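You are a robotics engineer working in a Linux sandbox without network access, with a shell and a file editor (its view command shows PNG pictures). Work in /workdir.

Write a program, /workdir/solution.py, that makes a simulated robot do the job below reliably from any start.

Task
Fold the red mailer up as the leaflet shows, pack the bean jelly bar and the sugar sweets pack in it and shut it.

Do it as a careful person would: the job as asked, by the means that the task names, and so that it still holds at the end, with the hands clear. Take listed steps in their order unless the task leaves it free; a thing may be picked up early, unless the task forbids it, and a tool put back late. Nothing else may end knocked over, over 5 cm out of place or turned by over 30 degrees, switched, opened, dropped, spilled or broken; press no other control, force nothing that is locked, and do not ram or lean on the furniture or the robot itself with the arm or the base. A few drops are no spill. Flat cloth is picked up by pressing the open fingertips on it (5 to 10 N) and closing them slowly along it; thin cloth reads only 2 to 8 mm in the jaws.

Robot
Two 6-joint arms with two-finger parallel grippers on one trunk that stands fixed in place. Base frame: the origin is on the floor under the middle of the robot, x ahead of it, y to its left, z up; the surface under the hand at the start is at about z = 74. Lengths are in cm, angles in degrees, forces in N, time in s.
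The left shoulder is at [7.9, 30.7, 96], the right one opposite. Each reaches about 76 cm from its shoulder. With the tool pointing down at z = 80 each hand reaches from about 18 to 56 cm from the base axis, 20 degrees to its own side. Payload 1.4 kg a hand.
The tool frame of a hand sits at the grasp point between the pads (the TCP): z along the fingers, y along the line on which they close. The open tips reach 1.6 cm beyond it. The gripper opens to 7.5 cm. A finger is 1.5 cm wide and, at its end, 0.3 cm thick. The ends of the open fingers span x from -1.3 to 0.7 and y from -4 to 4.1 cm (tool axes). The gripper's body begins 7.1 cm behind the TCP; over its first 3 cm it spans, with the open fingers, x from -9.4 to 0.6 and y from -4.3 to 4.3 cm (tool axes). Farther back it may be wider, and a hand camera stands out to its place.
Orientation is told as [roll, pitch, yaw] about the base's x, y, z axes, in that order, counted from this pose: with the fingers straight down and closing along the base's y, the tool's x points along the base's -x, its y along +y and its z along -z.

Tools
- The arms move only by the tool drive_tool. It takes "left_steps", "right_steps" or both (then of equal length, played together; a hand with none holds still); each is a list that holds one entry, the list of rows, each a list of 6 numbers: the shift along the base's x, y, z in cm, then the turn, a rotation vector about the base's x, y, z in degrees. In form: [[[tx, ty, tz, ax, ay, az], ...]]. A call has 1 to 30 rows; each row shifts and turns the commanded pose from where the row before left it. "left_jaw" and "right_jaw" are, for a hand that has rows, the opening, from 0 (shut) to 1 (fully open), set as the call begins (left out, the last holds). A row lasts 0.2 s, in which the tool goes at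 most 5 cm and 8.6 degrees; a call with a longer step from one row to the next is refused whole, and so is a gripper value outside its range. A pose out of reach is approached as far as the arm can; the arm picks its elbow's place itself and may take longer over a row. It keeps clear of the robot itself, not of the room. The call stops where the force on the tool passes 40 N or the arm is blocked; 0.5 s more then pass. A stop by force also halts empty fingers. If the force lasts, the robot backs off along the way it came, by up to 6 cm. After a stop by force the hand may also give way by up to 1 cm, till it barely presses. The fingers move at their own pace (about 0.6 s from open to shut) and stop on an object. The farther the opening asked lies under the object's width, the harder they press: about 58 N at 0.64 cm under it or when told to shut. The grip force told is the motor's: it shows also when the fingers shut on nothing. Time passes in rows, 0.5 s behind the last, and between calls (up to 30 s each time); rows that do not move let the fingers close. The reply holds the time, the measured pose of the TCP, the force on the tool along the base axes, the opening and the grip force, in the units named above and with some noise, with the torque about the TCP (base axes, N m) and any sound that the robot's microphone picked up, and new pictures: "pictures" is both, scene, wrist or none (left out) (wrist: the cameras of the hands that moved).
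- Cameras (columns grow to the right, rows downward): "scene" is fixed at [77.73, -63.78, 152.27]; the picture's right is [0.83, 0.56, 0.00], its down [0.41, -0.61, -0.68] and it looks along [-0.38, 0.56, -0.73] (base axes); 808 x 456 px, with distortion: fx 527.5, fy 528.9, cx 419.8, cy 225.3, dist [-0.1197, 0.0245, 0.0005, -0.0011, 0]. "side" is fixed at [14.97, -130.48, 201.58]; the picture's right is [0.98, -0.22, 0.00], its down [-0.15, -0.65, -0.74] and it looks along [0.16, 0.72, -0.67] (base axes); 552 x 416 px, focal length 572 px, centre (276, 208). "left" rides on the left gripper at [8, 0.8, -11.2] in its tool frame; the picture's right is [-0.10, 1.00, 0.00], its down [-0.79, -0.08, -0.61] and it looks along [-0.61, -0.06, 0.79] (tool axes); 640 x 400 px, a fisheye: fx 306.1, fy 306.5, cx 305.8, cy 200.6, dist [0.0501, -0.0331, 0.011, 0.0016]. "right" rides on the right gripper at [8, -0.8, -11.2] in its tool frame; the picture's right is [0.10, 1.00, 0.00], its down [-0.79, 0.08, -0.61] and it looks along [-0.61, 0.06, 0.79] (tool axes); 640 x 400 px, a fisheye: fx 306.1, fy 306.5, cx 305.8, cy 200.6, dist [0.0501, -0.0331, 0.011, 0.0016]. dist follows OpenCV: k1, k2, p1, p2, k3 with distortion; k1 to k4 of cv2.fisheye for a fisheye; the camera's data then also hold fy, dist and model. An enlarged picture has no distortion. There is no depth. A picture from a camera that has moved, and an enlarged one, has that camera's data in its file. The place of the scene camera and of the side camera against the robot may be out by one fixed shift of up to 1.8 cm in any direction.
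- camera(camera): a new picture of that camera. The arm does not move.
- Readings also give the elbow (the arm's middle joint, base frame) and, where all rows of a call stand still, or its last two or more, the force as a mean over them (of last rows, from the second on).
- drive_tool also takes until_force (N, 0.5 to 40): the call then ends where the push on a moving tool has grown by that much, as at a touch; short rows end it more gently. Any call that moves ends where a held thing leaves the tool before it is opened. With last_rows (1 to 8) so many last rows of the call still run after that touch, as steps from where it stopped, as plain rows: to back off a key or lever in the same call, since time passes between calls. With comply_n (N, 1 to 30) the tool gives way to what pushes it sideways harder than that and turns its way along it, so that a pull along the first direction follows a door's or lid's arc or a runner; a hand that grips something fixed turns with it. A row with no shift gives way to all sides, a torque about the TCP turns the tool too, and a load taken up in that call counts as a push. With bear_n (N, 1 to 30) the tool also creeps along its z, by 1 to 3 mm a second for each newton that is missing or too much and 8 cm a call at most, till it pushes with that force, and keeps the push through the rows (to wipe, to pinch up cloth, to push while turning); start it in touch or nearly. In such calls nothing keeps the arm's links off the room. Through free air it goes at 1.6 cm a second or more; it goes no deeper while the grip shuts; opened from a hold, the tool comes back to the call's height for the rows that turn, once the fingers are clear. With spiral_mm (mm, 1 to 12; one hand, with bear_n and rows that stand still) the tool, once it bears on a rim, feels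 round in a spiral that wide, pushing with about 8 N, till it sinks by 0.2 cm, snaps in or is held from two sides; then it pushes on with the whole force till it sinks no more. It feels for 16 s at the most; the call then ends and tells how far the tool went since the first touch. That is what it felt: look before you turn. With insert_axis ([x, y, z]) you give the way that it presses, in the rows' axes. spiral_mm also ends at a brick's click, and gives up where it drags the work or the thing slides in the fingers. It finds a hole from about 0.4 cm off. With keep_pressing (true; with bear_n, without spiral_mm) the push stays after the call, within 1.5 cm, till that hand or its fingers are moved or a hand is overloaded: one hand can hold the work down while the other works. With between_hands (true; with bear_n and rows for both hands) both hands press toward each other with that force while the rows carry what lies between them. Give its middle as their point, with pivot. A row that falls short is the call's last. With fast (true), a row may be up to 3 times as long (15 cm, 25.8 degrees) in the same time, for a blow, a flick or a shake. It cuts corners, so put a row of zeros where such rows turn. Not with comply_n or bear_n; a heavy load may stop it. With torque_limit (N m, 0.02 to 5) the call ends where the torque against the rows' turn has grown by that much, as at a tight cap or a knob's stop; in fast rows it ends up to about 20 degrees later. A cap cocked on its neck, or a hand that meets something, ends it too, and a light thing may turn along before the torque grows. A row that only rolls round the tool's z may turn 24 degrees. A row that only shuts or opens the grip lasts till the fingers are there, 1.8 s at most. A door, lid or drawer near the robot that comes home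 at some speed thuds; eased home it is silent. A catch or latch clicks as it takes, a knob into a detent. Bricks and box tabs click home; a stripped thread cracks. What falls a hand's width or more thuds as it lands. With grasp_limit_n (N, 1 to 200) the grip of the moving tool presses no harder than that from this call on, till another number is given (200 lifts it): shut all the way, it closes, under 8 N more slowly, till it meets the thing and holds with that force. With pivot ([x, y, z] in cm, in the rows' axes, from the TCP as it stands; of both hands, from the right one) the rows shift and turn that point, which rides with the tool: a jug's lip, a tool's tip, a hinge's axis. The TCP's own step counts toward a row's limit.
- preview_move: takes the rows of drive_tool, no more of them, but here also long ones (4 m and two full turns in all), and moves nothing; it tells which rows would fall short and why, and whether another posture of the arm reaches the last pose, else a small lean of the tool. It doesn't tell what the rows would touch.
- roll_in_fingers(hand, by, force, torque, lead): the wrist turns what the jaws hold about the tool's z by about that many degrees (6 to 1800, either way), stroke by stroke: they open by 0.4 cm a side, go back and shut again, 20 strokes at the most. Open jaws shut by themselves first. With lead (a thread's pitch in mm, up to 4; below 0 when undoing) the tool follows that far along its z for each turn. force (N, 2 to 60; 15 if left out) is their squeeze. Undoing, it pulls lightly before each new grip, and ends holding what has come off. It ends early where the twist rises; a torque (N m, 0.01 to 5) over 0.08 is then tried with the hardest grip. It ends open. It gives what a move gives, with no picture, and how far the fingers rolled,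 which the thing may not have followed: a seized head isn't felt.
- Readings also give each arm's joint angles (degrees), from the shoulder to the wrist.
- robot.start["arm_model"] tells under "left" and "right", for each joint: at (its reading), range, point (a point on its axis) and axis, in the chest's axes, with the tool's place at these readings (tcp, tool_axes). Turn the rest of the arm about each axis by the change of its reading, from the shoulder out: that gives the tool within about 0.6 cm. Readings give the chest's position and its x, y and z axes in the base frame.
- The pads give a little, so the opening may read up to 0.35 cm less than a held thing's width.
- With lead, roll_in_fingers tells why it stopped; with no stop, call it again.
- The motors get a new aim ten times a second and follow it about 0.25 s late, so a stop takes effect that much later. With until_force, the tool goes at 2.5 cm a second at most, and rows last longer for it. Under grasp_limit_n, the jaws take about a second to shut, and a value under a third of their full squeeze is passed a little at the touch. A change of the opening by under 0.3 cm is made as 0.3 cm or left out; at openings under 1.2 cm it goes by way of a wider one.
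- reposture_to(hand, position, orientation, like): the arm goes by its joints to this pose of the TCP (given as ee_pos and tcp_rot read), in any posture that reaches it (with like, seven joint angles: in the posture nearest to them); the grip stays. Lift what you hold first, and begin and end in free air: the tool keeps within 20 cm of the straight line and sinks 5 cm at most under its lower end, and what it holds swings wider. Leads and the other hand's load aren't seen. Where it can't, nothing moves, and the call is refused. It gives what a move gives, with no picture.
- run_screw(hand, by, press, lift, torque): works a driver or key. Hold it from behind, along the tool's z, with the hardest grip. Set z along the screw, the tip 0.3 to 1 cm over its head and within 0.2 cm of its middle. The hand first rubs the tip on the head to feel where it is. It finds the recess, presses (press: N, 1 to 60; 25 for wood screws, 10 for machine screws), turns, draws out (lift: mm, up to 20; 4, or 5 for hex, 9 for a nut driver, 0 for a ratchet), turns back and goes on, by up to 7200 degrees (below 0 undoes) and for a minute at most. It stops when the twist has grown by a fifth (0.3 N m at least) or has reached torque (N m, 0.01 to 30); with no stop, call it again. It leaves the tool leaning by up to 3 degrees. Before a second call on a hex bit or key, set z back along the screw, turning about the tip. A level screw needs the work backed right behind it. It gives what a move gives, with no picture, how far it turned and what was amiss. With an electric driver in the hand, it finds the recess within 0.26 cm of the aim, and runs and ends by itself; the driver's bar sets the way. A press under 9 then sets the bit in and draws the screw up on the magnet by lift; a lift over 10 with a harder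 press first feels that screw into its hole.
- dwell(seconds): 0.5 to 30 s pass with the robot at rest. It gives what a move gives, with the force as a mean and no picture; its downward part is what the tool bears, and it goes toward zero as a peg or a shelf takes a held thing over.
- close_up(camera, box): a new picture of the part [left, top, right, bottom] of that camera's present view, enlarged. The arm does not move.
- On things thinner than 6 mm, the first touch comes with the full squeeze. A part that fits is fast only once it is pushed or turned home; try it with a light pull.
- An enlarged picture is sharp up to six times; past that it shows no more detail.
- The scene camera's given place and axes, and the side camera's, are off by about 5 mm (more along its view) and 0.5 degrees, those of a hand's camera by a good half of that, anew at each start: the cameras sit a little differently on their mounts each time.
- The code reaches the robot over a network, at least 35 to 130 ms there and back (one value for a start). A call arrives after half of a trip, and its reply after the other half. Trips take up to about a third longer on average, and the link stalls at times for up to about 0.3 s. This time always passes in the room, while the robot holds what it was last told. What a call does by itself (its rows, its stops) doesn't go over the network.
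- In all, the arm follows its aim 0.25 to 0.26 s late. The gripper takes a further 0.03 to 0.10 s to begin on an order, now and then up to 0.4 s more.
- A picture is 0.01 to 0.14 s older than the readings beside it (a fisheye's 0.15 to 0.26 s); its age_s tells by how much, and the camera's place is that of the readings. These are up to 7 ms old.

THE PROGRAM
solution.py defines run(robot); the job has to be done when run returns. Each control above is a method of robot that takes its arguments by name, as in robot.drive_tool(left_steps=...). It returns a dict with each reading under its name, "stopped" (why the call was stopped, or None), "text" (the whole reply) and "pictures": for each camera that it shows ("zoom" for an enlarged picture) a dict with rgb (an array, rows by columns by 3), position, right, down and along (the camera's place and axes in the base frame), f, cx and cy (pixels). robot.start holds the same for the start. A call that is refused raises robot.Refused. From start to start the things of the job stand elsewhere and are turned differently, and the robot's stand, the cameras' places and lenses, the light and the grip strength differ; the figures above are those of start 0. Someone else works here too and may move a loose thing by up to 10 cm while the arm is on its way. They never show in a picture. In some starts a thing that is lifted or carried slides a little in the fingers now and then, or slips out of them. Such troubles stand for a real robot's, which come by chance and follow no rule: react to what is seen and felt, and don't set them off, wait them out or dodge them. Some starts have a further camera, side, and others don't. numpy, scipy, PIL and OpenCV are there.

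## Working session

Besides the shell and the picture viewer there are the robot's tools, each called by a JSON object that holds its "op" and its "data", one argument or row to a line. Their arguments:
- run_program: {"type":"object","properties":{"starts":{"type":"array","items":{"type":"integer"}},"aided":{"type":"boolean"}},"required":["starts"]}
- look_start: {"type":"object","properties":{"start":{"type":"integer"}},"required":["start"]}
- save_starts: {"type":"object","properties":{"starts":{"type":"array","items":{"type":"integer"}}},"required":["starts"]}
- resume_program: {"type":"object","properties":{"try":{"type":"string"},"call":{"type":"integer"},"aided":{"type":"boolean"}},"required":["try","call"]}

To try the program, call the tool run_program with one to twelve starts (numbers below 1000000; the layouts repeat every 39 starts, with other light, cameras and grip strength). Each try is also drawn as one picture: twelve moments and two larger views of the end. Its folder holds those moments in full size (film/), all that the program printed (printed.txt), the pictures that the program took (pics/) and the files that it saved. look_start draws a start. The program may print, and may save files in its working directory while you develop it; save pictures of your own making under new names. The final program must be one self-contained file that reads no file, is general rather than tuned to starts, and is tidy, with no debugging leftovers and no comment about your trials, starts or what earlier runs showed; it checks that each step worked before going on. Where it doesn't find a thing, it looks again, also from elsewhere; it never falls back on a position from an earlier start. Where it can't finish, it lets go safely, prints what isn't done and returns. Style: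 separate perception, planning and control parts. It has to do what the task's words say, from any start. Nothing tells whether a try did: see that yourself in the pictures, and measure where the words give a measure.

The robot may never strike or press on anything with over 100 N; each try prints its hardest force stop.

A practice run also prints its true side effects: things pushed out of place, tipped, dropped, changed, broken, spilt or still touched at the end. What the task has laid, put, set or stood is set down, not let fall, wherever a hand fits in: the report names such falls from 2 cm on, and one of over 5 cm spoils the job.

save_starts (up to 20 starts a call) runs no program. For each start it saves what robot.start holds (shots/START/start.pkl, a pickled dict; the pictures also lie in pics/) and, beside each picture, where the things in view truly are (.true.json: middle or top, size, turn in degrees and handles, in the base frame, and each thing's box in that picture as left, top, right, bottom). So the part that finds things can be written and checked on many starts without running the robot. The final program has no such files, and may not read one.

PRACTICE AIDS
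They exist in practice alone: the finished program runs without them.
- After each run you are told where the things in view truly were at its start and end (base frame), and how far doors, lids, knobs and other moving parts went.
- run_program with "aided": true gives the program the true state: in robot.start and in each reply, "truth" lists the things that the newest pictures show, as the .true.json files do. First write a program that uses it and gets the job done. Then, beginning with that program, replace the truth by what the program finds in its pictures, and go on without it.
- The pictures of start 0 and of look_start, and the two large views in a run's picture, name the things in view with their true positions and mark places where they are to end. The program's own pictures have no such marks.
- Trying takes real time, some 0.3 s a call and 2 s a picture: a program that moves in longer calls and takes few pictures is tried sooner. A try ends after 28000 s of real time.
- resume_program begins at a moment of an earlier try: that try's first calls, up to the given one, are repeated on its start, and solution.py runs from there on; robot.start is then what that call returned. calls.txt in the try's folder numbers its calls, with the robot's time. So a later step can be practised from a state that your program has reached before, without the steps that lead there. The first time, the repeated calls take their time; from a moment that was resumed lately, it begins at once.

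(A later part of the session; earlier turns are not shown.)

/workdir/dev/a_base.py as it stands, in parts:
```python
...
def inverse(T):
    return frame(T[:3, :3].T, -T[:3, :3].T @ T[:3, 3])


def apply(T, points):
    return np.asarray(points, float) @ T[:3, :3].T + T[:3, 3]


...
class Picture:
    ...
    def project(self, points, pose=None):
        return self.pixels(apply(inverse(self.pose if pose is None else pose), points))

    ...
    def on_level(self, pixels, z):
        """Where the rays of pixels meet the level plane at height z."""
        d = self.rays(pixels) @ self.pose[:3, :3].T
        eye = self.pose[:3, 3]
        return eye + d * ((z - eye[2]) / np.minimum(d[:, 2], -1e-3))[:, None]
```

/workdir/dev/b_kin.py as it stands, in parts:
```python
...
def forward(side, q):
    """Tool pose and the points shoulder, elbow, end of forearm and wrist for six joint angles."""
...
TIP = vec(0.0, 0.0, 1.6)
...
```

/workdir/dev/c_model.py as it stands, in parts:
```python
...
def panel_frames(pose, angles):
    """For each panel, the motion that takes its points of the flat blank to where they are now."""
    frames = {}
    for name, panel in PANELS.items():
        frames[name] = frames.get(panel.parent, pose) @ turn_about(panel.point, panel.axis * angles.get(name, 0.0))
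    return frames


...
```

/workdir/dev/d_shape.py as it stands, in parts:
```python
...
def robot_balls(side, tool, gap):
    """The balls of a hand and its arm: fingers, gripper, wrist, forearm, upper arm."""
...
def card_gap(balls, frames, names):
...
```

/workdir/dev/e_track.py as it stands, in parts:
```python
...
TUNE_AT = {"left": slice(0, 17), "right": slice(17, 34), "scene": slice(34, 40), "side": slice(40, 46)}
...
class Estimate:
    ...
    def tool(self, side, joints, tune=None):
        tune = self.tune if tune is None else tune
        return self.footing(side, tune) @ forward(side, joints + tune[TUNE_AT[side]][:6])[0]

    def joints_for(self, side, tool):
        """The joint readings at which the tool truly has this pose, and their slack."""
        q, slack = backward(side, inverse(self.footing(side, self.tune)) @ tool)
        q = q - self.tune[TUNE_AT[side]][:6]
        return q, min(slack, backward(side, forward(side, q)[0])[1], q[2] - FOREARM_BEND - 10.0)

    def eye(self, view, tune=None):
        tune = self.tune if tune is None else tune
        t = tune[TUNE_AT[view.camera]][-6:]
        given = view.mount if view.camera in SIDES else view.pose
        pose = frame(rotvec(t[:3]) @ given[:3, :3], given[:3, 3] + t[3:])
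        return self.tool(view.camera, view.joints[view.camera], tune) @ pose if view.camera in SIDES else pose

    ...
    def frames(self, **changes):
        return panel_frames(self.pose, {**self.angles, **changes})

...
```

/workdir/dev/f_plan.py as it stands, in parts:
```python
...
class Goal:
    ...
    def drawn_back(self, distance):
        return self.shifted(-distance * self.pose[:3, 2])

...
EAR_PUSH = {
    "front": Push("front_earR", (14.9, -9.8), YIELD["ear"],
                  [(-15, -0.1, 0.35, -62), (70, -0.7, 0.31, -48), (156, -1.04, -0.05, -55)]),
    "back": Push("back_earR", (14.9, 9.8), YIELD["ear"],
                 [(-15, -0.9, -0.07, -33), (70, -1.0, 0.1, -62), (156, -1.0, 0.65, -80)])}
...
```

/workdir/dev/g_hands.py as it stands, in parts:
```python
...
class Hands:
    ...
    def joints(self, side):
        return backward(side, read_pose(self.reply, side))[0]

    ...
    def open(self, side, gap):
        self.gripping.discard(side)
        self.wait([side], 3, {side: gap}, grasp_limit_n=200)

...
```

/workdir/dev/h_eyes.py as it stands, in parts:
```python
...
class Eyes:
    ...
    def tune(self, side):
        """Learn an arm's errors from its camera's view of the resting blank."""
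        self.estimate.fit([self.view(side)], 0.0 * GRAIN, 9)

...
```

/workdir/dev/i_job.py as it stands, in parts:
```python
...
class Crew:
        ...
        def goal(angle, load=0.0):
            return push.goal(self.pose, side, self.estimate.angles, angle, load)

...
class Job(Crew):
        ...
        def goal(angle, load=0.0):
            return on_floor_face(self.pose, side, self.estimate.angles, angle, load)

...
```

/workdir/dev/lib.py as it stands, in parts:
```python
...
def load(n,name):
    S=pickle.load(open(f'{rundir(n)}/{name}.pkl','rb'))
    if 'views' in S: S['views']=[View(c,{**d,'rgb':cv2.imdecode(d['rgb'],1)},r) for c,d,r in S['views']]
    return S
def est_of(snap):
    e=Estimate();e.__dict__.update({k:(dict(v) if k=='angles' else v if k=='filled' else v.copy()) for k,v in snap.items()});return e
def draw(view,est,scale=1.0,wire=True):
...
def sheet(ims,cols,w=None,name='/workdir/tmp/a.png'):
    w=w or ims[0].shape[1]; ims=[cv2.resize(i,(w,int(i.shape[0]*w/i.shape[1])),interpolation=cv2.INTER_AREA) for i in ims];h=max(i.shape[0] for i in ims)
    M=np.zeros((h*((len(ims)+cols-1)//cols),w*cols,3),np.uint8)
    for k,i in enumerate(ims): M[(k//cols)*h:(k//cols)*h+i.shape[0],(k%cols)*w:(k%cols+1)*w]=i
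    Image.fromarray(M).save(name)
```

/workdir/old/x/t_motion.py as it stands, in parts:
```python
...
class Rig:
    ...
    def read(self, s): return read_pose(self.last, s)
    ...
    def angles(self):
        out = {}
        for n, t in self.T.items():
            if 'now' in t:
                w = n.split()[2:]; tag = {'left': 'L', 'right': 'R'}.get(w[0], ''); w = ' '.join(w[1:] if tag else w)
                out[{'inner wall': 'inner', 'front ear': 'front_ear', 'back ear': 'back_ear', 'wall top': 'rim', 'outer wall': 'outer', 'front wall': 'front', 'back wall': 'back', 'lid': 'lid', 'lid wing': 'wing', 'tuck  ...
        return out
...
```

```bash
cd /workdir; sed -n 1,154p dev/a_base.py | sed -n '85,154p'; sed -n 1,378p dev/e_track.py
```

```text
def blend(A, B, s):
    """The pose a share s of the way from A to B."""
    R = rotvec(turn_of(B[:3, :3] @ A[:3, :3].T) * s) @ A[:3, :3]
    return frame(R, A[:3, 3] + (B[:3, 3] - A[:3, 3]) * s)


def read_pose(reply, side):
    R = Rotation.from_euler("xyz", reply[side + "_tcp_rot"], degrees=True).as_matrix()
    return frame(R @ TOOL_DOWN, reply[side + "_ee_pos"])


# ----------------------------------------------------------------------------
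# Cameras
# ----------------------------------------------------------------------------
class Picture:
    """A picture with its lens and its pose (columns: right, down, along)."""

    def __init__(self, data):
        self.rgb = np.ascontiguousarray(data["rgb"])
        self.height, self.width = self.rgb.shape[:2]
        R = np.column_stack([data["right"], data["down"], data["along"]])
        u, _, vt = np.linalg.svd(R)
        self.pose = frame(u @ vt, data["position"])
        self.focal = vec(data["f"], data.get("fy", data["f"]))
        self.centre = vec(data["cx"], data["cy"])
        self.model = data.get("model")
        self.dist = np.asarray(data.get("dist", np.zeros(5)), float)

    def pixels(self, local):
        """Pixels of points given in the camera's own axes."""
        x, y, z = local[..., 0], local[..., 1], local[..., 2]
        k = self.dist
        if self.model == "fisheye":
            r = np.hypot(x, y) + 1e-9
            t = np.minimum(np.arctan2(r, z), 1.6)
            t2 = t * t
            s = t * (1 + t2 * (k[0] + t2 * (k[1] + t2 * (k[2] + t2 * k[3])))) / r
            a, b = x * s, y * s
        else:
            z = np.maximum(z, 1e-3)
            a, b = x / z, y / z
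            r2 = np.minimum(a * a + b * b, 1.5)
            s = 1 + r2 * (k[0] + r2 * (k[1] + r2 * k[4]))
            a, b = (a * s + 2 * k[2] * a * b + k[3] * (r2 + 2 * a * a),
                    b * s + k[2] * (r2 + 2 * b * b) + 2 * k[3] * a * b)
        return np.stack([a, b], -1) * self.focal + self.centre

    def project(self, points, pose=None):
        return self.pixels(apply(inverse(self.pose if pose is None else pose), points))

    def rays(self, pixels):
        """Unit rays of pixels, in the camera's own axes."""
        q = (np.asarray(pixels, float).reshape(-1, 2) - self.centre) / self.focal
        k = self.dist
        if self.model == "fisheye":
            r = np.linalg.norm(q, axis=1) + 1e-9
            t = r.copy()
            for _ in range(8):
                t2 = t * t
                t = r / (1 + t2 * (k[0] + t2 * (k[1] + t2 * (k[2] + t2 * k[3]))))
            return np.column_stack([q * (np.sin(t) / r)[:, None], np.cos(t)])
        flat = cv2.undistortPoints(q.reshape(-1, 1, 2), np.eye(3), k).reshape(-1, 2)
        d = np.column_stack([flat, np.ones(len(flat))])
        return d / np.linalg.norm(d, axis=1)[:, None]

    def on_level(self, pixels, z):
        """Where the rays of pixels meet the level plane at height z."""
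        d = self.rays(pixels) @ self.pose[:3, :3].T
        eye = self.pose[:3, 3]
        return eye + d * ((z - eye[2]) / np.minimum(d[:, 2], -1e-3))[:, None]


# ----------------------------------------------------------------------------
# Perception: one estimate holds the errors of the arms and cameras and the
# state of the mailer, and is fitted to the card's edges in the pictures
# ----------------------------------------------------------------------------
ARM_DOUBT = np.r_[[4.0] * 6, [0.5] * 3, [0.4] * 2, [0.3] * 3, [0.25] * 3]
FIXED_DOUBT = np.r_[[0.5] * 3, [1.0] * 3]
TUNE_AT = {"left": slice(0, 17), "right": slice(17, 34), "scene": slice(34, 40), "side": slice(40, 46)}
TUNES = 46
STATES = TUNES + 3 + len(NAMES)
SHAKE = np.r_[[0.2] * 3, [0.1] * 3]
GRAIN = np.r_[0.4, 0.4, 1.5, [4.0] * len(NAMES)]


def lineage(name):
    return lineage(PANELS[name].parent) + [name] if name else []


def edge_marks(spacing):
    """Points along the cut edges and creases: panel number, place, outward normal."""
    marks = []
    for k, panel in enumerate(PANELS.values()):
        for a, b in zip(panel.outline, np.roll(panel.outline, -1, 0)):
            count = max(1, int(round(np.linalg.norm(b - a) / spacing)))
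            t = unit(b - a)
            marks += [[k, *(a + (b - a) * (i + 0.5) / count), t[1], -t[0]] for i in range(count)]
    marks = np.array(marks)
    level = np.zeros((len(marks), 1))
    return marks[:, 0].astype(int), np.hstack([marks[:, 1:3], level + CARD / 2]), np.hstack([marks[:, 3:], level])


def outline_rings(spacing):
    """Panel numbers and places of points that run round each panel."""
    rings = [[k, *point, CARD / 2] for k, panel in enumerate(PANELS.values())
             for a, b in zip(panel.outline, np.roll(panel.outline, -1, 0))
             for point in np.linspace(a, b, 1 + int(np.linalg.norm(b - a) / spacing), endpoint=False)]
    return np.array(rings)[:, 0].astype(int), np.array(rings)[:, 1:]


MARK_PANEL, MARK_POINT, MARK_NORMAL = edge_marks(0.6)
RING_PANEL, RING_POINT = outline_rings(3.0)
RING_ENDS = np.flatnonzero(np.diff(RING_PANEL)) + 1
CARRIED_BY = np.array([[hinge in lineage(name) for hinge in NAMES] for name in NAMES])


def placed(frames, panels, points):
    """Points of the flat blank where they are now, and the axes of their panels."""
    stack = np.array([frames[name] for name in NAMES])[panels]
    return np.einsum("nij,nj->ni", stack[:, :3, :3], points) + stack[:, :3, 3], stack[:, :3, :3]


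def sample(image, pixels):
    """Values of an image at a two-dimensional array of pixels."""
    pixels = pixels.astype(np.float32)
    return cv2.remap(image, pixels[..., 0], pixels[..., 1], cv2.INTER_LINEAR, borderMode=cv2.BORDER_REPLICATE)


class View(Picture):
    """A picture with the readings of its moment and the measures that edges are found in."""

    def __init__(self, camera, data, reply):
        super().__init__(data)
        self.camera = camera
        self.joints = {side: read_joints(reply, side) for side in SIDES}
        self.gaps = {side: reply[side + "_finger_gap"] for side in SIDES}
        if camera in SIDES:
            self.mount = inverse(read_pose(reply, camera)) @ self.pose
        smooth = cv2.GaussianBlur(self.rgb.astype(np.float32), (0, 0), 0.7)
        red, rest = smooth[..., 0], smooth[..., 1:].max(2)
        self.redness = (red - rest) / (red + rest + 12.0)
        self.shade = np.log(smooth[..., 1] + 8.0)


class Estimate:
    """The mailer's state is a shift and a turn on the table and the angle of each panel."""

    def __init__(self):
        self.tune = np.zeros(TUNES)
        self.pose = on_table(38.0, 0.0, 0.0)
        self.angles = dict.fromkeys(NAMES, 0.0)
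        self.filled = False
        self.cov = np.diag(np.r_[ARM_DOUBT, ARM_DOUBT, FIXED_DOUBT, FIXED_DOUBT, 0.1 * GRAIN] ** 2)

    # -- the arms and cameras as they truly stand
    def footing(self, side, tune):
        t = tune[TUNE_AT[side]]
        return frame(None, t[6:9]) @ turn_about(vec(35.0, 0.0, TABLE), vec(t[9], t[10], 0.0))

    def tool(self, side, joints, tune=None):
        tune = self.tune if tune is None else tune
        return self.footing(side, tune) @ forward(side, joints + tune[TUNE_AT[side]][:6])[0]

    def joints_for(self, side, tool):
        """The joint readings at which the tool truly has this pose, and their slack."""
        q, slack = backward(side, inverse(self.footing(side, self.tune)) @ tool)
        q = q - self.tune[TUNE_AT[side]][:6]
        return q, min(slack, backward(side, forward(side, q)[0])[1], q[2] - FOREARM_BEND - 10.0)

    def eye(self, view, tune=None):
        tune = self.tune if tune is None else tune
        t = tune[TUNE_AT[view.camera]][-6:]
        given = view.mount if view.camera in SIDES else view.pose
        pose = frame(rotvec(t[:3]) @ given[:3, :3], given[:3, 3] + t[3:])
        return self.tool(view.camera, view.joints[view.camera], tune) @ pose if view.camera in SIDES else pose

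    def screening_balls(self, view):
        """What may hide the card: the arms, and the things in the tray."""
        balls = [[*apply(self.pose, (x, y, 0.8)), 2.0] for x in np.arange(-6.0, 6.1, 2.0)
                 for y in np.arange(-4.0, 5.0, 2.9) if self.filled]
        for side in SIDES:
            own = robot_balls(side, self.tool(side, view.joints[side]), view.gaps[side])
            balls.append(own[:HAND.stop - 5] if side == view.camera else own)
        return np.vstack(balls)

    def eye_twists(self, view):
        """Turn (radians) and shift of a camera for a unit of each of its errors."""
        back = inverse(self.eye(view))
        twists = np.zeros((6, TUNES))
        for k in range(TUNES)[TUNE_AT[view.camera]]:
            D = (self.eye(view, self.tune + 0.01 * np.eye(TUNES)[k]) @ back - np.eye(4)) / 0.01
            twists[:, k] = D[2, 1], D[0, 2], D[1, 0], *D[:3, 3]
        return twists

    # -- the mailer
    def frames(self, **changes):
        return panel_frames(self.pose, {**self.angles, **changes})

    def moved(self, step):
        """Pose and angles after a step of the mailer's state."""
        return nudged(self.pose, *step[:3]), {name: self.angles[name] + d for name, d in zip(NAMES, step[3:])}

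    def loosen(self, doubts):
        """Admit that the mailer's state may have changed by so much since it was last seen."""
        self.cov[TUNES:, TUNES:] += np.diag(doubts ** 2)

    def forget(self, index, doubt):
        self.cov[TUNES + index, :] = self.cov[:, TUNES + index] = 0.0
        self.cov[TUNES + index, TUNES + index] = doubt ** 2

    def expect(self, doubt, **angles):
        """Take some panels to stand at new angles, give or take a doubt."""
        for name, angle in angles.items():
            self.angles[name] = angle
            self.forget(3 + NAMES.index(name), doubt)

    def expect_at(self, pose, shift, yaw):
        self.pose = pose
        for index, doubt in enumerate((shift, shift, yaw)):
            self.forget(index, doubt)

    def doubts(self):
        return np.sqrt(np.diag(self.cov)[TUNES:])

    def fit(self, views, step, rounds=7):
        """Fit the state to the card's edges, from a step that is about right; returns the share of edges matched."""
        size = STATES + 6 * len(views)
        prior = np.diag(np.r_[np.zeros(STATES), np.tile(SHAKE, len(views)) ** -2.0])
        prior[:STATES, :STATES] = np.linalg.inv(self.cov)
        spread = np.linalg.inv(prior + np.diag(np.r_[np.zeros(TUNES), GRAIN ** -2.0, np.zeros(size - STATES)]))
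        twists = [self.eye_twists(view) for view in views]
        screens = [self.screening_balls(view) for view in views]
        x = np.r_[np.zeros(TUNES), step, np.zeros(size - STATES)]
        for turn in range(rounds):
            frames = panel_frames(*self.moved(x[TUNES:STATES]))
            rows, offsets, widths = [], [], []
            for k, view in enumerate(views):
                own = slice(STATES + 6 * k, STATES + 6 * k + 6)
                eye = self.eye(view, self.tune + x[:TUNES])
                eye = frame(rotvec(x[own][:3]) @ eye[:3, :3], eye[:3, 3] + x[own][3:])
                edges = Edges(view, eye, frames, screens[k])
                J = np.zeros((len(edges.points), size))
                J[:, :TUNES] = -edges.wrench @ twists[k]
                J[:, TUNES:STATES] = edges.mailer_slopes(self.pose[:3, 3] + (*x[TUNES:TUNES + 2], 0.0), frames)
                J[:, own] = -edges.slopes_about(eye[:3, 3])
                doubt = np.sqrt(np.sum((J @ spread) * J, axis=1))
                width = np.clip(2.5 * doubt, 3.0, 70.0) * 0.55 ** turn + 2.5
                rows.append(J), widths.append(width), offsets.append(edges.search(width))
            J, offset, width = (np.concatenate(part) for part in (rows, offsets, widths))
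            found = np.isfinite(offset)
            offset = np.nan_to_num(offset)
            step = np.zeros(size)
            for _ in range(6):
                weight = found / (1 + ((offset - J @ step) / (0.3 * width)) ** 2) ** 2 / (0.4 * width) ** 2
                information = prior + J.T @ (J * weight[:, None])
                step = np.linalg.solve(information, J.T @ (weight * offset) - prior @ x)
            x += step
        self.pose, self.angles = self.moved(x[TUNES:STATES])
        self.tune = self.tune + x[:TUNES]
        self.cov = np.linalg.inv(information)[:STATES, :STATES]
        return float(np.sum(found & (np.abs(offset - J @ step) < 1.5)) / max(len(found), 30))


class Edges:
    """The card's edges that a camera should see, for one state of the mailer."""

    def __init__(self, view, eye, frames, screens):
        self.view = view
        middle, axes = placed(frames, MARK_PANEL, MARK_POINT)
        outward = np.einsum("nij,nj->ni", axes, MARK_NORMAL)
        face, origin = axes[:, :, 2], eye[:3, 3]
        reach = np.linalg.norm(middle - origin, axis=1)
        rays = (middle - origin) / reach[:, None]
        across = np.cross(rays, np.cross(outward, face))
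        across /= np.linalg.norm(across, axis=1)[:, None] + 1e-9
        across *= np.sign(np.sum(across * outward, axis=1))[:, None]
        points = middle + face * (CARD / 2 * np.sign(np.sum(across * face, axis=1)))[:, None]
        pixels = view.project(points, eye)
        keep = ((pixels > 5).all(1) & (pixels < [view.width - 6, view.height - 6]).all(1)
                & (rays @ eye[:3, 2] > 0.3))
        keep[keep] = ~hidden_by_robot(origin, rays[keep], reach[keep], screens, 0.3)
        index = np.flatnonzero(keep)
        probe = np.maximum(4.0 * reach[index] / view.focal[0], 0.45)[:, None] * across[index]
        inner = middle[index] - 0.1 * outward[index] - origin
        outer = points[index] + probe - origin
        both = np.vstack([inner, outer])
        first, _ = cast_on_card(origin, both / np.linalg.norm(both, axis=1)[:, None], frames)
        seen = first[:len(index)] == MARK_PANEL[index]
        index = index[seen & (first[len(index):] < 0)]
        self.panel, self.points, self.pixels = MARK_PANEL[index], points[index], pixels[index]
        slope = np.stack([view.project(self.points + 0.01 * axis, eye) - self.pixels for axis in np.eye(3)], 2) / 0.01
        along = np.einsum("nij,nj->ni", slope, np.cross(outward, face)[index])
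        normal = np.column_stack([along[:, 1], -along[:, 0]]) / (np.linalg.norm(along, axis=1)[:, None] + 1e-9)
        self.normal = normal * np.sign(np.einsum("ni,nij,nj->n", normal, slope, across[index]))[:, None]
        push = np.einsum("ni,nij->nj", self.normal, slope)
        self.wrench = np.hstack([np.cross(self.points, push), push])

    def slopes_about(self, centre):
        """Pixels that each edge moves for a degree about each axis through a point, and for a cm along it."""
        push = self.wrench[:, 3:]
        return np.hstack([np.radians(np.cross(self.points - centre, push)), push])

    def mailer_slopes(self, origin, frames):
        columns = [self.slopes_about(origin)[:, [3, 4, 2]]]
        for k, (name, panel) in enumerate(PANELS.items()):
            axis, point = frames[name][:3, :3] @ panel.axis, apply(frames[name], panel.point)
            turn = np.radians(self.wrench @ np.r_[axis, np.cross(point, axis)])
            columns.append((turn * CARRIED_BY[self.panel, k])[:, None])
        return np.hstack(columns)

    def search(self, width):
        """How far along its normal each edge lies in the picture (nan: not found)."""
        if not len(width):
            return np.zeros(0)
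        half = np.ceil(width.max()) + 3.0
        s = np.arange(-half, half + 0.1, 0.5)
        lines = self.pixels[:, None] + s[None, :, None] * self.normal[:, None]
        red, shade = sample(self.view.redness, lines), sample(self.view.shade, lines)
        inside, outside = red[:, :-12], red[:, 12:]
        likely = (inside > 0.25) & (inside - outside > 0.17) & (shade[:, 12:] - shade[:, :-12] > 0.1)
        steep = shade[:, 7:-5] - shade[:, 5:-7] + red[:, 5:-7] - red[:, 7:-5]
        s = s[6:-6]
        score = steep * likely * np.exp(-0.5 * (s / width[:, None]) ** 2) * (np.abs(s) <= width[:, None])
        best = np.clip(score.argmax(1), 1, len(s) - 2)
        rows = np.arange(len(best))
        a, b, c = (steep[rows, best + k] for k in (-1, 0, 1))
        fine = np.clip(0.25 * (a - c) / np.minimum(a - 2 * b + c, -1e-6), -0.25, 0.25)
        return np.where(score.max(1) > 0.03, s[best] + fine, np.nan)


class Silhouettes:
    """The red of some views, coarsely, to try states of the mailer against: +1 red, -1 not red, 0 hidden."""
    SHRINK = 4

    def __init__(self, estimate, views):
        self.estimate, self.views = estimate, views
        self.eyes = [estimate.eye(view) for view in views]
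        self.signs = [self.sign_map(view, eye) for view, eye in zip(views, self.eyes)]

    def sign_map(self, view, eye):
        size = view.width // self.SHRINK, view.height // self.SHRINK
        cropped = view.redness[:size[1] * self.SHRINK, :size[0] * self.SHRINK]
        red = cv2.resize(np.clip((cropped - 0.27) / 0.06, -1.0, 1.0), size, interpolation=cv2.INTER_AREA)
        grid = np.stack(np.meshgrid(np.arange(size[0]), np.arange(size[1])), -1)
        rays = view.rays((grid + 0.5) * self.SHRINK - 0.5) @ eye[:3, :3].T
        screens = self.estimate.screening_balls(view)
        hidden = hidden_by_robot(eye[:3, 3], rays, np.full(len(rays), 300.0), screens, 0.3).reshape(red.shape)
        return np.where(hidden, np.maximum(red, 0.0), red)

    def covered(self, points):
        """The signs of each view that an outline covers."""
        for view, eye, signs in zip(self.views, self.eyes, self.signs):
            pixels = (view.project(points, eye) + 0.5) / self.SHRINK - 0.5
            mask = np.zeros(signs.shape, np.uint8)
            for ring in np.split(np.round(np.clip(pixels, -1e3, 1e3) * 16).astype(np.int32), RING_ENDS):
                cv2.fillPoly(mask, [ring], 1, shift=4)
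            yield signs[mask > 0]

    def outline(self, step):
        return placed(panel_frames(*self.estimate.moved(step)), RING_PANEL, RING_POINT)[0]

    def score(self, points):
        return float(sum(signs.sum() for signs in self.covered(points)))

    def misfit(self):
        """The share of the estimated outline that shows no card."""
        signs = np.concatenate(list(self.covered(self.outline(0.0 * GRAIN))))
        return float((np.sum(signs < -0.5) + 50.0) / (np.sum(np.abs(signs) > 0.5) + 50.0))

    def climb(self, step, doubts):
        """The best step of the mailer's state near a given one, changing one value at a time; and its score."""
        home, best = step, self.score(self.outline(step))
        free = np.flatnonzero(doubts > 0.7 * GRAIN)
        for spans in (np.linspace(-2.5, 2.5, 11), (-1.0, -0.5, -0.2, 0.2, 0.5, 1.0), (-0.3, -0.1, 0.1, 0.3)):
            for k in free:
                for trial in step + np.outer(spans, np.eye(len(step))[k] * doubts[k]):
                    score = self.score(self.outline(trial)) - 8.0 * np.sum(((trial - home) / doubts) ** 2)
                    if score > best:
                        step, best = trial, score
        return step, best

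    def search(self, reach, turn):
        """The best place of the mailer on a grid about where it is thought to be."""
        pose = self.estimate.pose
        shape = apply(inverse(pose), self.outline(0.0 * GRAIN))
        places = [(x, y, yaw) for x in np.arange(-reach[0], reach[0] + 0.1, 4.0)
                  for y in np.arange(-reach[1], reach[1] + 0.1, 4.0) for yaw in np.arange(-turn, turn + 0.1, 15.0)]
        best = max(places, key=lambda place: self.score(apply(nudged(pose, *place), shape)))
        return np.r_[best, np.zeros(len(NAMES))]


# ----------------------------------------------------------------------------
# Perception of the things to pack: their sketches are matched in a view from above
# ----------------------------------------------------------------------------
TABLE_GREY = 190.0


def colour_measures(rgb):
    """Brightness and two colour contrasts, in which light and colour cast are mere offsets."""
    red, green, blue = np.log(rgb.astype(np.float32) + 12.0).transpose(2, 0, 1)
    return np.dstack([green, 2.0 * (red - green), 2.0 * (blue - green)])


def sketch_of(item, yaw, cell):
    """An item's print, turned, as a template with no mean, and the part of the template that counts."""
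    half = int(np.ceil((np.hypot(*item.size[:2]) / 2 + 0.8) / cell))
    ticks = (np.arange(3 * (2 * half + 1)) - 3 * half - 1) * cell / 3
    x, y = (np.stack(np.meshgrid(ticks, ticks), -1) @ rotvec(EZ * yaw)[:2, :2]).transpose(2, 0, 1)
    rgb = np.full((*x.shape, 3), TABLE_GREY, np.float32)
    for shape, colour in item.sketch:
        if len(shape) == 3:
            rgb[np.hypot(x - shape[0], y - shape[1]) < shape[2]] = colour
        else:
            rgb[(x > shape[0]) & (y > shape[1]) & (x < shape[2]) & (y < shape[3])] = colour
    counts = ((np.abs(x) < item.size[0] / 2 + 0.3) & (np.abs(y) < item.size[1] / 2 + 0.1))[1::3, 1::3]
    template = colour_measures(cv2.GaussianBlur(rgb, (0, 0), 0.3 * 3 / cell)[1::3, 1::3])
    template = (template - template[counts].mean(0)) * counts[..., None]
    return template / np.linalg.norm(template), counts.astype(np.float32)


def match_sketch(item, top, yaws, cell):
    """The best (likeness, column, row, yaw) of an item's print in a view from above."""
    found = []
    for yaw in yaws:
        template, counts = sketch_of(item, yaw, cell)
        sums, squares = cv2.filter2D(top, -1, counts), cv2.filter2D(np.sum(top ** 2, axis=2), -1, counts)
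        spread = squares - np.sum(sums ** 2, axis=2) / counts.sum()
        overlap = sum(cv2.filter2D(top[..., k], -1, template[..., k]) for k in range(3))
        likeness = overlap / np.sqrt(np.maximum(spread, 0.0) + 0.003 * counts.sum())
        row, column = np.unravel_index(likeness.argmax(), likeness.shape)
        found.append((float(likeness[row, column]), column, row, yaw))
    return max(found)


def find_item(item, estimate, view, centre, reach):
    """How like the item the best place within reach of a centre is, and the item's pose there."""
    eye, yaws = estimate.eye(view), np.arange(0.0, 360.0, 10.0)
    for cell in (0.4, 0.1):
        fine = cell / 2
        ticks = np.arange(-reach - 8.0, reach + 8.0, fine)
        grid = np.stack(np.meshgrid(centre[0] + ticks, centre[1] + ticks, [TABLE + item.size[2]]), -1)[:, :, 0]
        pixels = view.project(grid, eye)
        rgb = sample(view.rgb, pixels).astype(np.float32)
        rgb[((pixels < 0) | (pixels > [view.width - 1, view.height - 1])).any(2)] = TABLE_GREY
        top = colour_measures(cv2.GaussianBlur(rgb, (0, 0), 0.3 / fine)[::2, ::2])
        likeness, column, row, yaw = match_sketch(item, top, yaws, cell)
        centre, reach, yaws = grid[2 * row, 2 * column], 1.0, yaw + np.arange(-7.5, 7.6, 1.5)
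    return likeness, flat_pose(centre[0], centre[1], TABLE, yaw)
```

```bash
cd /workdir; cat > tmp/p.py <<'E'
exec(open('/workdir/dev/lib.py').read())
S=load('81.0','L0359'); v=S['views'][0]; e=est_of(S['prior'])
print(v.width,v.height)
k=v.width/700
print(v.on_level(np.array([[510,376],[600,155]])*k,74.0))
S=load('81.0','L0335'); e=est_of(S['post'])
for v in S['views'][:1]:
    b=robot_balls('right',e.tool('right',v.joints['right']),0.0); print(b[-22:].round(1))
ims=[]
for v in S['views'][:2]:
    im=cv2.resize(v.rgb,None,fx=1000/v.width,fy=1000/v.width); s=1000/v.width; eye=e.eye(v)
    for p in b:
        u=v.project(p[:3],eye); r=p[3]*v.focal[0]/np.linalg.norm(p[:3]-eye[:3,3])
        cv2.circle(im,(int(u[0]*s),int(u[1]*s)),int(r*s),(0,255,0),1)
    ims.append(im)
sheet(ims,2,800)
E
python3 tmp/p.py
```

```text
808 455
[[ 68.25 -11.97  74.  ]
 [ 63.83  24.47  74.  ]]
[[ 49.2 -26.9  90.7   1.4]
 [ 47.4 -26.2  91.4   1.4]
 [ 45.6 -25.6  92.    1.4]
 [ 43.3 -24.8  92.9   2.4]
 [ 58.1 -32.1  91.7   3.4]
 [ 61.1 -32.2  91.4   3.4]
 [ 59.8 -32.1  99.    4. ]
 [ 55.1 -31.9  92.    3.6]
 [ 55.5 -31.9  95.7   3.6]
 [ 55.8 -32.   99.3   4.2]
 [ 52.4 -31.8 100.5   4.2]
 [ 49.  -31.7 101.6   4.2]
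 [ 45.6 -31.6 102.7   4.2]
 [ 42.1 -31.4 103.8   4.2]
 [ 38.7 -31.3 105.    4.2]
 [ 35.3 -31.2 106.1   4.2]
 [ 31.9 -31.  107.2   4.8]
 [ 27.9 -30.9 105.4   4.8]
 [ 23.9 -30.7 103.5   4.8]
 [ 19.9 -30.5 101.6   4.8]
 [ 16.  -30.4  99.7   4.8]
 [ 12.  -30.2  97.9   4.8]]
```

View /workdir/tmp/a.png

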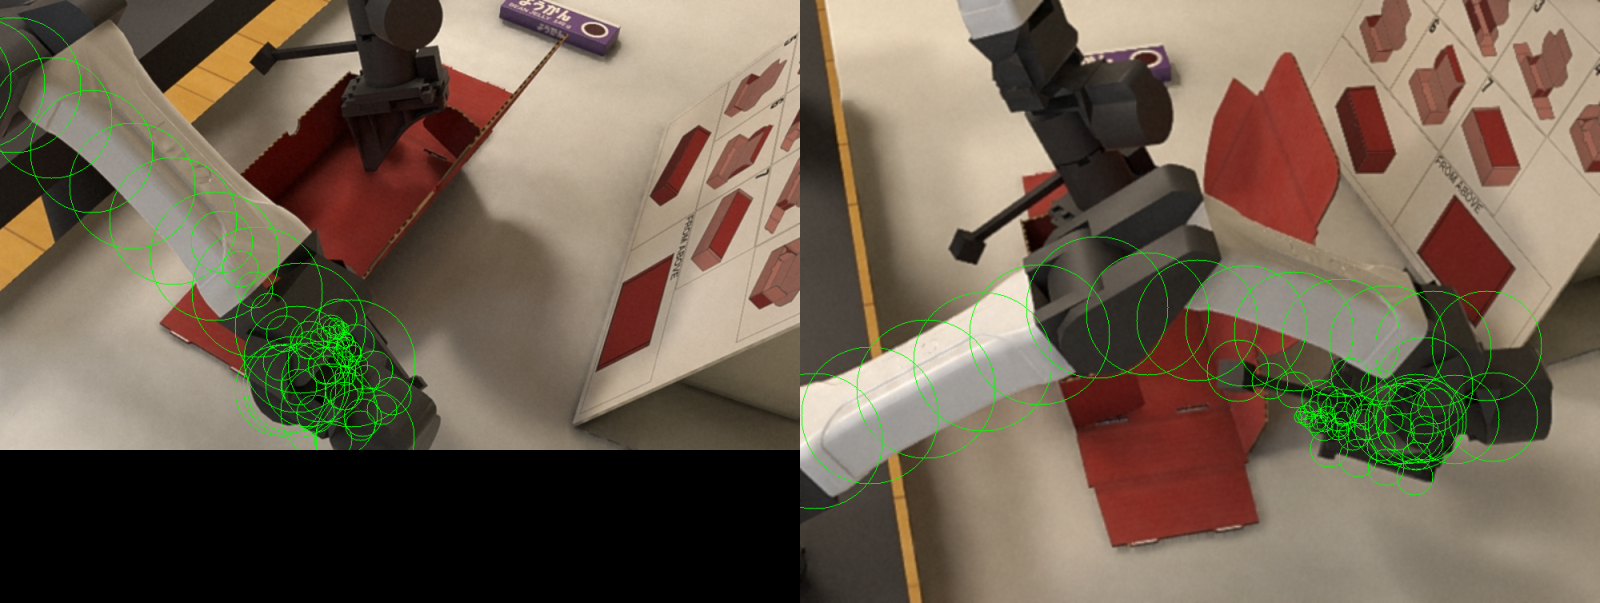

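```bash
cd /workdir; sed -n 330,341p runs/081_start0/calls.txt | cut -c1-300; cat > tmp/p.py <<'E'
exec(open('/workdir/dev/lib.py').read())
for r,n in (('81.0','L0335'),('81.27','L0316')):
    S=load(r,n); e=est_of(S['post']); v=S['views'][0]
    print(v.joints['right'], e.tune[TUNE_AT['right']][:11])
    A=e.angles
    for a in (-17,-2,15):
      g=EAR_PUSH['back'].goal(e.pose,'right',A,a)
      for d in (6,3,0):
        q,s=e.joints_for('right',g.drawn_back(d).pose); print(a,d,q,s,forward('right',q)[0][:3,3])
E
python3 tmp/p.py
```

```text
330 639.0 s close_up
331 639.1 s camera
332 642.1 s drive_tool
333 642.2 s close_up
334 642.3 s close_up
335 642.4 s camera
336 644.5 s drive_tool
337 645.5 s drive_tool
338 646.5 s drive_tool
339 647.5 s drive_tool
340 648.9 s drive_tool
341 649.9 s drive_tool
[-2.4 71.8 44.5 75.2 47.8 23.5] [ 0.25  0.21 -0.44 -5.13  0.27 -1.81 -1.63 -0.03  0.32 -0.01 -0.64]
-17 6 [-2.23 68.76 50.04 72.39 47.94 23.66] 11.014363732995562 [ 49.86 -19.25  81.59]
-17 3 [ 0.06 69.52 53.73 65.89 47.75 26.72] 13.698996078139594 [ 49.69 -17.31  79.3 ]
-17 0 [ 2.36 71.02 56.04 60.01 47.64 29.82] 15.506033977297129 [ 49.53 -15.37  77.01]
-2 6 [-3.46 62.36 62.07 66.42 47.49 26.52] 20.686740156652483 [ 48.36 -19.86  82.08]
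-2 3 [-1.07 63.57 65.03 60.07 47.3  29.76] 23.46610219757366 [ 48.25 -17.9   79.8 ]
-2 0 [ 1.35 65.36 66.93 54.18 47.21 33.03] 25.33206841748715 [ 48.15 -15.95  77.52]
15 6 [-4.29 55.69 74.35 59.69 46.82 31.37] 28.313093489001687 [ 46.55 -19.96  82.65]
15 3 [-1.74 57.29 76.78 53.29 46.67 34.86] 34.70874311654751 [ 46.51 -17.98  80.38]
15 0 [ 0.82 59.39 78.31 47.26 46.64 38.37] 37.833841503018526 [ 46.49 -16.01  78.11]
[-1.  66.  55.2 66.4 49.8 21.2] [-0.59 -0.15  0.45 -1.94 -1.46  0.5  -0.11 -0.39  0.15 -0.18 -0.34]
-17 6 [-0.9  65.56 55.73 66.03 49.49 21.14] 15.611451990310456 [ 49.77 -18.68  80.99]
-17 3 [ 1.44 66.58 58.99 59.64 49.3  24.29] 18.332685355281377 [ 49.61 -16.68  78.74]
-17 0 [ 3.8  68.24 61.06 53.77 49.2  27.46] 20.168540773944272 [ 49.45 -14.69  76.49]
-2 6 [-2.16 59.86 66.35 60.8  49.03 23.97] 25.189258784546595 [ 48.29 -19.34  81.47]
-2 3 [ 0.29 61.21 69.12 54.44 48.85 27.29] 28.01681798555677 [ 48.19 -17.32  79.23]
-2 0 [ 2.76 63.1  70.91 48.47 48.77 30.65] 29.91983608489747 [ 48.09 -15.3   76.99]
15 6 [-3.02 53.66 77.72 54.55 48.36 28.79] 33.4544431248825 [ 46.48 -19.48  82.03]
15 3 [-0.4  55.34 80.07 48.06 48.22 32.38] 39.940943926028964 [ 46.46 -17.44  79.81]
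15 0 [ 2.23 57.52 81.56 41.91 48.19 35.99] 42.35334985553379 [ 46.44 -15.4   77.59]
```

```bash
cd /workdir; cp solution.py tmp/sol081.py; cat > solution.py <<'E'
def run(robot):
    print(robot.start['text'][:900])
    for c in ('scene', 'side', 'left', 'right'):
        robot.camera(camera=c)
    robot.close_up(camera='scene', box=[250, 200, 600, 450])
    robot.close_up(camera='side', box=[250, 130, 450, 280])
    r = robot.preview_move(right_steps=[[[-1.5, 2.0, -0.7, 0, 0, 0]]])
    print(r['text'])
E
```

```text
(no output)
```

{"op": "resume_program", "data": {
  "try": "081_start0",
  "call": 338,
  "aided": true
}}

```text
start 0: the program ran to its end; ended at 647 s after 7 calls; force stops 0; side effects: gift is still touched; gift right back ear is still touched; picture: runs/082_start0/film.png
truly, at the start (base frame, cm): red mailer middle [33.7, -12.4, 74.1], turned -80.0 degrees; bean jelly bar middle [48.9, 19.3, 74.9], turned 72.0 degrees; red mailer inside top [34.1, -12.3, 74.3], turned -80.0 degrees; sugar sweets pack middle [55.3, -33.0, 74.9], turned 94.0 degrees; red mailer right inner wall middle [37.3, -33.0, 74.1], turned to 0.0 degrees (shut 90.0, open 0.0); red mailer right front ear middle [26.5, -27.4, 74.1], turned to -0.0 degrees (shut 90.0, open 0.0); red mailer right wall top middle [36.7, -29.6, 74.1], turned to 0.0 degrees (shut 90.0, open 0.0); red mailer right outer wall middle [36.1, -26.2, 74.1], turned to 0.0 degrees (shut 90.0, open 0.0); red mailer left inner wall middle [30.0, 8.2, 74.1], turned to 0.0 degrees (shut 90.0, open 0.0); red mailer left wall top middle [30.6, 4.8, 74.1], turned to 0.0 degrees (shut 90.0, open 0.0); red mailer right back ear middle [45.5, -24.0, 74.1], turned to 0.0 degrees (shut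 90.0, open 0.0); red mailer left outer wall middle [31.2, 1.4, 74.1], turned to 0.0 degrees (shut 90.0, open 0.0); red mailer left back ear middle [40.9, 2.5, 74.1], turned to 0.0 degrees (shut 90.0, open 0.0); red mailer front wall middle [24.0, -14.1, 74.1], turned to 0.0 degrees (shut 90.0, open 0.0)
truly, at the end (base frame, cm): red mailer middle [39.3, 0.2, 74.1], turned -89.0 degrees; bean jelly bar middle [43.9, 38.4, 74.9], turned 0.0 degrees; red mailer inside top [39.7, 0.2, 74.3], turned -89.0 degrees; sugar sweets pack middle [42.6, -42.7, 74.9], turned 180.0 degrees; red mailer right back ear middle [48.9, -13.1, 75.6], turned to -2.2 degrees (shut 90.0, open 0.0); red mailer left front ear middle [34.8, 10.7, 77.7], turned to 88.1 degrees (shut 90.0, open 0.0); red mailer front wall middle [32.1, 0.0, 77.2], turned to 78.5 degrees (shut 90.0, open 0.0); red mailer right lid wing middle [57.5, -11.5, 80.6], turned to 0.0 degrees (shut 90.0, open 0.0); red mailer left outer wall middle [39.1, 14.2, 74.2], turned to 0.0 degrees (shut 90.0, open 0.0); red mailer right wall top middle [39.7, -17.3, 74.2], turned to -0.1 degrees (shut 90.0, open 0.0); red mailer back wall middle [48.7, 0.4, 75.7], turned to 30.0 degrees (shut 90.0, open 0.0); red mailer left back ear middle [46.9, 11.2, 78.2], turned to 82.8 degrees (shut 90.0, open 0.0); red mailer right inner wall middle [39.8, -20.7, 74.2], turned to 0.1 degrees (shut 90.0, open 0.0); red mailer right outer wall middle [39.6, -13.8, 74.2], turned to 0.4 degrees (shut 90.0, open 0.0); red mailer left wall top middle [39.0, 17.7, 74.2], turned to 0.1 degrees (shut 90.0, open 0.0); red mailer right front ear middle [35.2, -10.3, 77.7], turned to 91.1 degrees (shut 90.0, open 0.0)
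truly, parts that move: red mailer right inner wall turns from 90 (shut) to 0 (open) degrees: 0 at the start, 0 to 0.1 on the way, 0.1 at the end; red mailer right front ear turns from 90 (shut) to 0 (open) degrees: -0 at the start, -25.6 to 152.4 on the way, 91.1 at the end; red mailer right wall top turns from 90 (shut) to 0 (open) degrees: 0 at the start, -0.1 to 0.1 on the way, -0.1 at the end; red mailer right outer wall turns from 90 (shut) to 0 (open) degrees: 0 at the start, -0.6 to 0.8 on the way, 0.4 at the end; red mailer left inner wall turns from 90 (shut) to 0 (open) degrees: 0 at the start, 0 to 0.4 on the way, 0.4 at the end; red mailer left wall top turns from 90 (shut) to 0 (open) degrees: 0 at the start, 0 to 0.2 on the way, 0.1 at the end; red mailer right back ear turns from 90 (shut) to 0 (open) degrees: 0 at the start, -3.9 to 0.1 on the way, -2.2 at the end; red mailer left outer wall turns from 90 (shut) to 0 (open) degrees: 0 at the start, -1.8 to 1.1 on the way, 0 at the end
t: 646.5
left_ee_pos: [37.43, 3.73, 75.83]
left_tcp_rot: [-18.5, -16.6, 30.0]
left_ft_force: [0.0, 0.5, 22.1]
left_torque: [-0.07, -0.03, -0.02]
left_finger_gap: 0.0
left_gripper_force: 44.9
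left_joint angles: [37.5, 33.3, 0.0, 119.6, 3.5, 97.4, 63.2]
left_elbow: [19.09, 20.0, 118.11]
right_ee_pos: [51.02, -17.42, 77.62]
right_tcp_rot: [35.9, 22.9, -23.9]
right_ft_force: [2.2, -12.3, 6.4]
right_torque: [-0.01, 0.0, 0.0]
right_finger_gap: 0.0
right_gripper_force: 43.4
right_joint angles: [-0.1, 69.5, 0.0, 56.4, 58.1, 48.4, 29.8]
right_elbow: [32.7, -30.0, 105.21]
right joints allow a turn about the tool's z of: [80.0, -150.0]
chest position: [-0.03, -0.0, 95.99]
chest axes: [[1.0, 0.0, 0.0003], [0.0, 1.0, 0.0002], [-0.0003, -0.0002, 1.0]]
every row is in reach
```

```bash
cd /workdir; ls runs/082_start0/pics; python3 - <<'E'
exec(open('/workdir/dev/lib.py').read())
fs=sorted(glob.glob('/workdir/runs/082_start0/pics/*.png'))[-6:]
print(fs)
sheet([np.array(Image.open(f).convert('RGB')) for f in (fs[3],fs[4],fs[5])],3,560)
E
```

```text
383_scene.json
383_scene.png
384_side.json
384_side.png
385_left.json
385_left.png
386_right.json
386_right.png
387_zoom.json
387_zoom.png
388_zoom.json
388_zoom.png
['/workdir/runs/082_start0/pics/383_scene.png', '/workdir/runs/082_start0/pics/384_side.png', '/workdir/runs/082_start0/pics/385_left.png', '/workdir/runs/082_start0/pics/386_right.png', '/workdir/runs/082_start0/pics/387_zoom.png', '/workdir/runs/082_start0/pics/388_zoom.png']
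```

View /workdir/tmp/a.png

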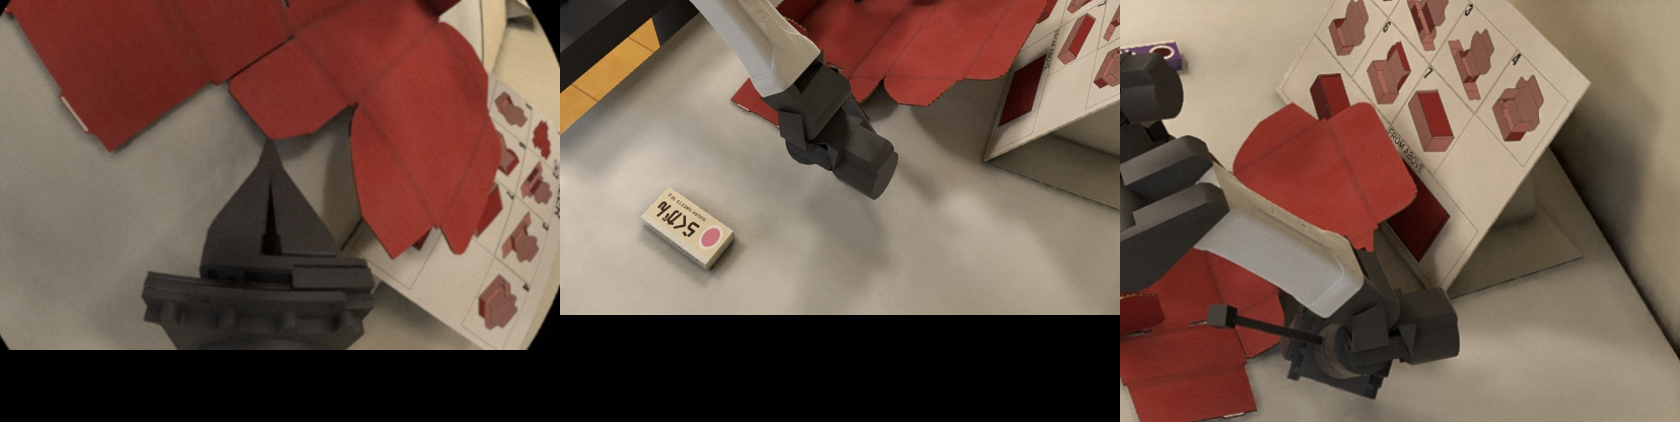

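```bash
cd /workdir; cat > tmp/p.py <<'E'
exec(open('/workdir/dev/lib.py').read())
S=load('81.0','L0335'); e=est_of(S['post'])
for back in (62,69,78,88):
  A={**e.angles,'back':back,'back_earR':0}
  F=panel_frames(e.pose,A)
  for a in (-15,-22,-30):
    g=EAR_PUSH['back'].goal(e.pose,'right',A,a)
    print(back,a,[round(card_gap(robot_balls('right',g.drawn_back(d).pose,0.0)[:26],F,['back_earR']),2) for d in (0,1,2,3,4,5,6)], 'tip', apply(inverse(F['back_earR']),apply(g.pose,TIP)), 'z',apply(g.pose,TIP)[2].round(1))
for front in (79,88):
  A={**e.angles,'front':front,'front_earR':0}
  F=panel_frames(e.pose,A)
  for a in (-15,-22,-30):
    g=EAR_PUSH['front'].goal(e.pose,'right',A,a)
    print(front,a,[round(card_gap(robot_balls('right',g.drawn_back(d).pose,0.0)[:26],F,['front_earR']),2) for d in (0,1,2,3,4,5,6)], 'tip', apply(inverse(F['front_earR']),apply(g.pose,TIP)), 'z',apply(g.pose,TIP)[2].round(1))
E
python3 tmp/p.py
```

```text
62 -15 [1.28, 1.19, 1.27, 1.29, 1.43, 1.95, 2.67] tip [13.99  9.49 -2.87] z 75.2
62 -22 [1.71, 1.73, 1.86, 1.85, 1.86, 2.16, 2.72] tip [13.52  9.49 -3.53] z 74.9
62 -30 [2.19, 2.31, 2.27, 2.34, 2.37, 2.47, 2.85] tip [12.87  9.49 -4.19] z 74.6
69 -15 [1.22, 1.28, 1.3, 1.32, 1.59, 2.18, 2.94] tip [14.05  9.48 -2.59] z 75.8
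69 -22 [1.84, 1.79, 1.88, 1.92, 2.01, 2.42, 3.04] tip [13.63  9.48 -3.23] z 75.6
69 -30 [2.3, 2.35, 2.45, 2.47, 2.49, 2.72, 3.19] tip [13.02  9.48 -3.89] z 75.3
78 -15 [1.19, 1.34, 1.37, 1.4, 1.8, 2.46, 3.25] tip [14.13  9.47 -2.25] z 76.4
78 -22 [1.82, 1.9, 1.94, 1.97, 2.21, 2.73, 3.41] tip [13.75  9.47 -2.89] z 76.3
78 -30 [2.48, 2.46, 2.56, 2.6, 2.7, 3.06, 3.61] tip [13.18  9.47 -3.55] z 76.1
88 -15 [1.19, 1.29, 1.34, 1.49, 2.0, 2.72, 3.54] tip [14.21  9.47 -1.89] z 76.9
88 -22 [1.82, 1.94, 1.99, 2.07, 2.45, 3.04, 3.77] tip [13.86  9.47 -2.54] z 76.8
88 -30 [2.5, 2.62, 2.66, 2.71, 2.95, 3.42, 4.05] tip [13.35  9.47 -3.21] z 76.8
79 -15 [0.36, 0.6, 1.19, 1.42, 1.95, 2.65, 3.46] tip [14.56 -9.36 -1.5 ] z 76.5
79 -22 [0.85, 1.03, 1.53, 1.86, 2.3, 2.96, 3.76] tip [14.32 -9.36 -1.99] z 76.4
79 -30 [1.11, 1.52, 1.9, 2.35, 2.75, 3.35, 4.1] tip [13.98 -9.36 -2.51] z 76.3
88 -15 [0.58, 0.96, 1.5, 1.85, 2.43, 3.14, 3.94] tip [14.56 -9.37 -1.44] z 76.8
88 -22 [1.06, 1.4, 1.99, 2.32, 2.83, 3.5, 4.29] tip [14.32 -9.37 -1.92] z 76.8
88 -30 [1.56, 1.89, 2.39, 2.81, 3.29, 3.94, 4.69] tip [13.98 -9.37 -2.44] z 76.8
```

```bash
cd /workdir; cat > tmp/p.py <<'E'
exec(open('/workdir/dev/lib.py').read())
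S=load('81.0','L0335'); e=est_of(S['post']); v=S['views'][2]
print(S['prior']['angles']['back'],S['prior']['angles']['back_earR'],e.angles['back'],e.angles['back_earR'], e.angles['lid'])
im=draw(v,e,2.0)
g=EAR_PUSH['back'].goal(e.pose,'right',e.angles,e.angles['back_earR']-15)
eye=e.eye(v)
for d in range(7):
    u=v.project(apply(g.drawn_back(d).pose,TIP),eye); cv2.circle(im,(int(2*u[0]),int(2*u[1])),3,(0,0,255),-1)
u=v.project(apply(e.tool('right',v.joints['right']),TIP),eye); cv2.circle(im,(int(2*u[0]),int(2*u[1])),3,(255,0,255),-1)
F=e.frames()
print('tip now',apply(inverse(F['back_earR']),apply(e.tool('right',v.joints['right']),TIP)), [apply(inverse(F['back_earR']),apply(g.drawn_back(d).pose,TIP)) for d in (6,3,0)])
q=np.array([-0.1,69.5,56.4,58.1,48.4,29.8]); t=apply(e.tool('right',q),TIP)
for b in (69,50,30): print(b,t,apply(inverse(e.frames(back=b)['back_earR']),t))
sheet([im],1)
E
python3 tmp/p.py
```

```text
64.2502790580587 0.21517752794707434 68.59614033443587 0.5544628613194352 -1.8032618529993392
tip now [18.05 13.81 -2.21] [array([18.08, 13.74, -1.29]), array([16.06, 11.61, -1.94]), array([14.05,  9.48, -2.59])]
69 [ 51.05 -16.31  76.45] [15.99 10.76 -4.15]
50 [ 51.05 -16.31  76.45] [16.   11.91 -2.58]
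30 [ 51.05 -16.31  76.45] [16.02 12.5  -0.62]
```

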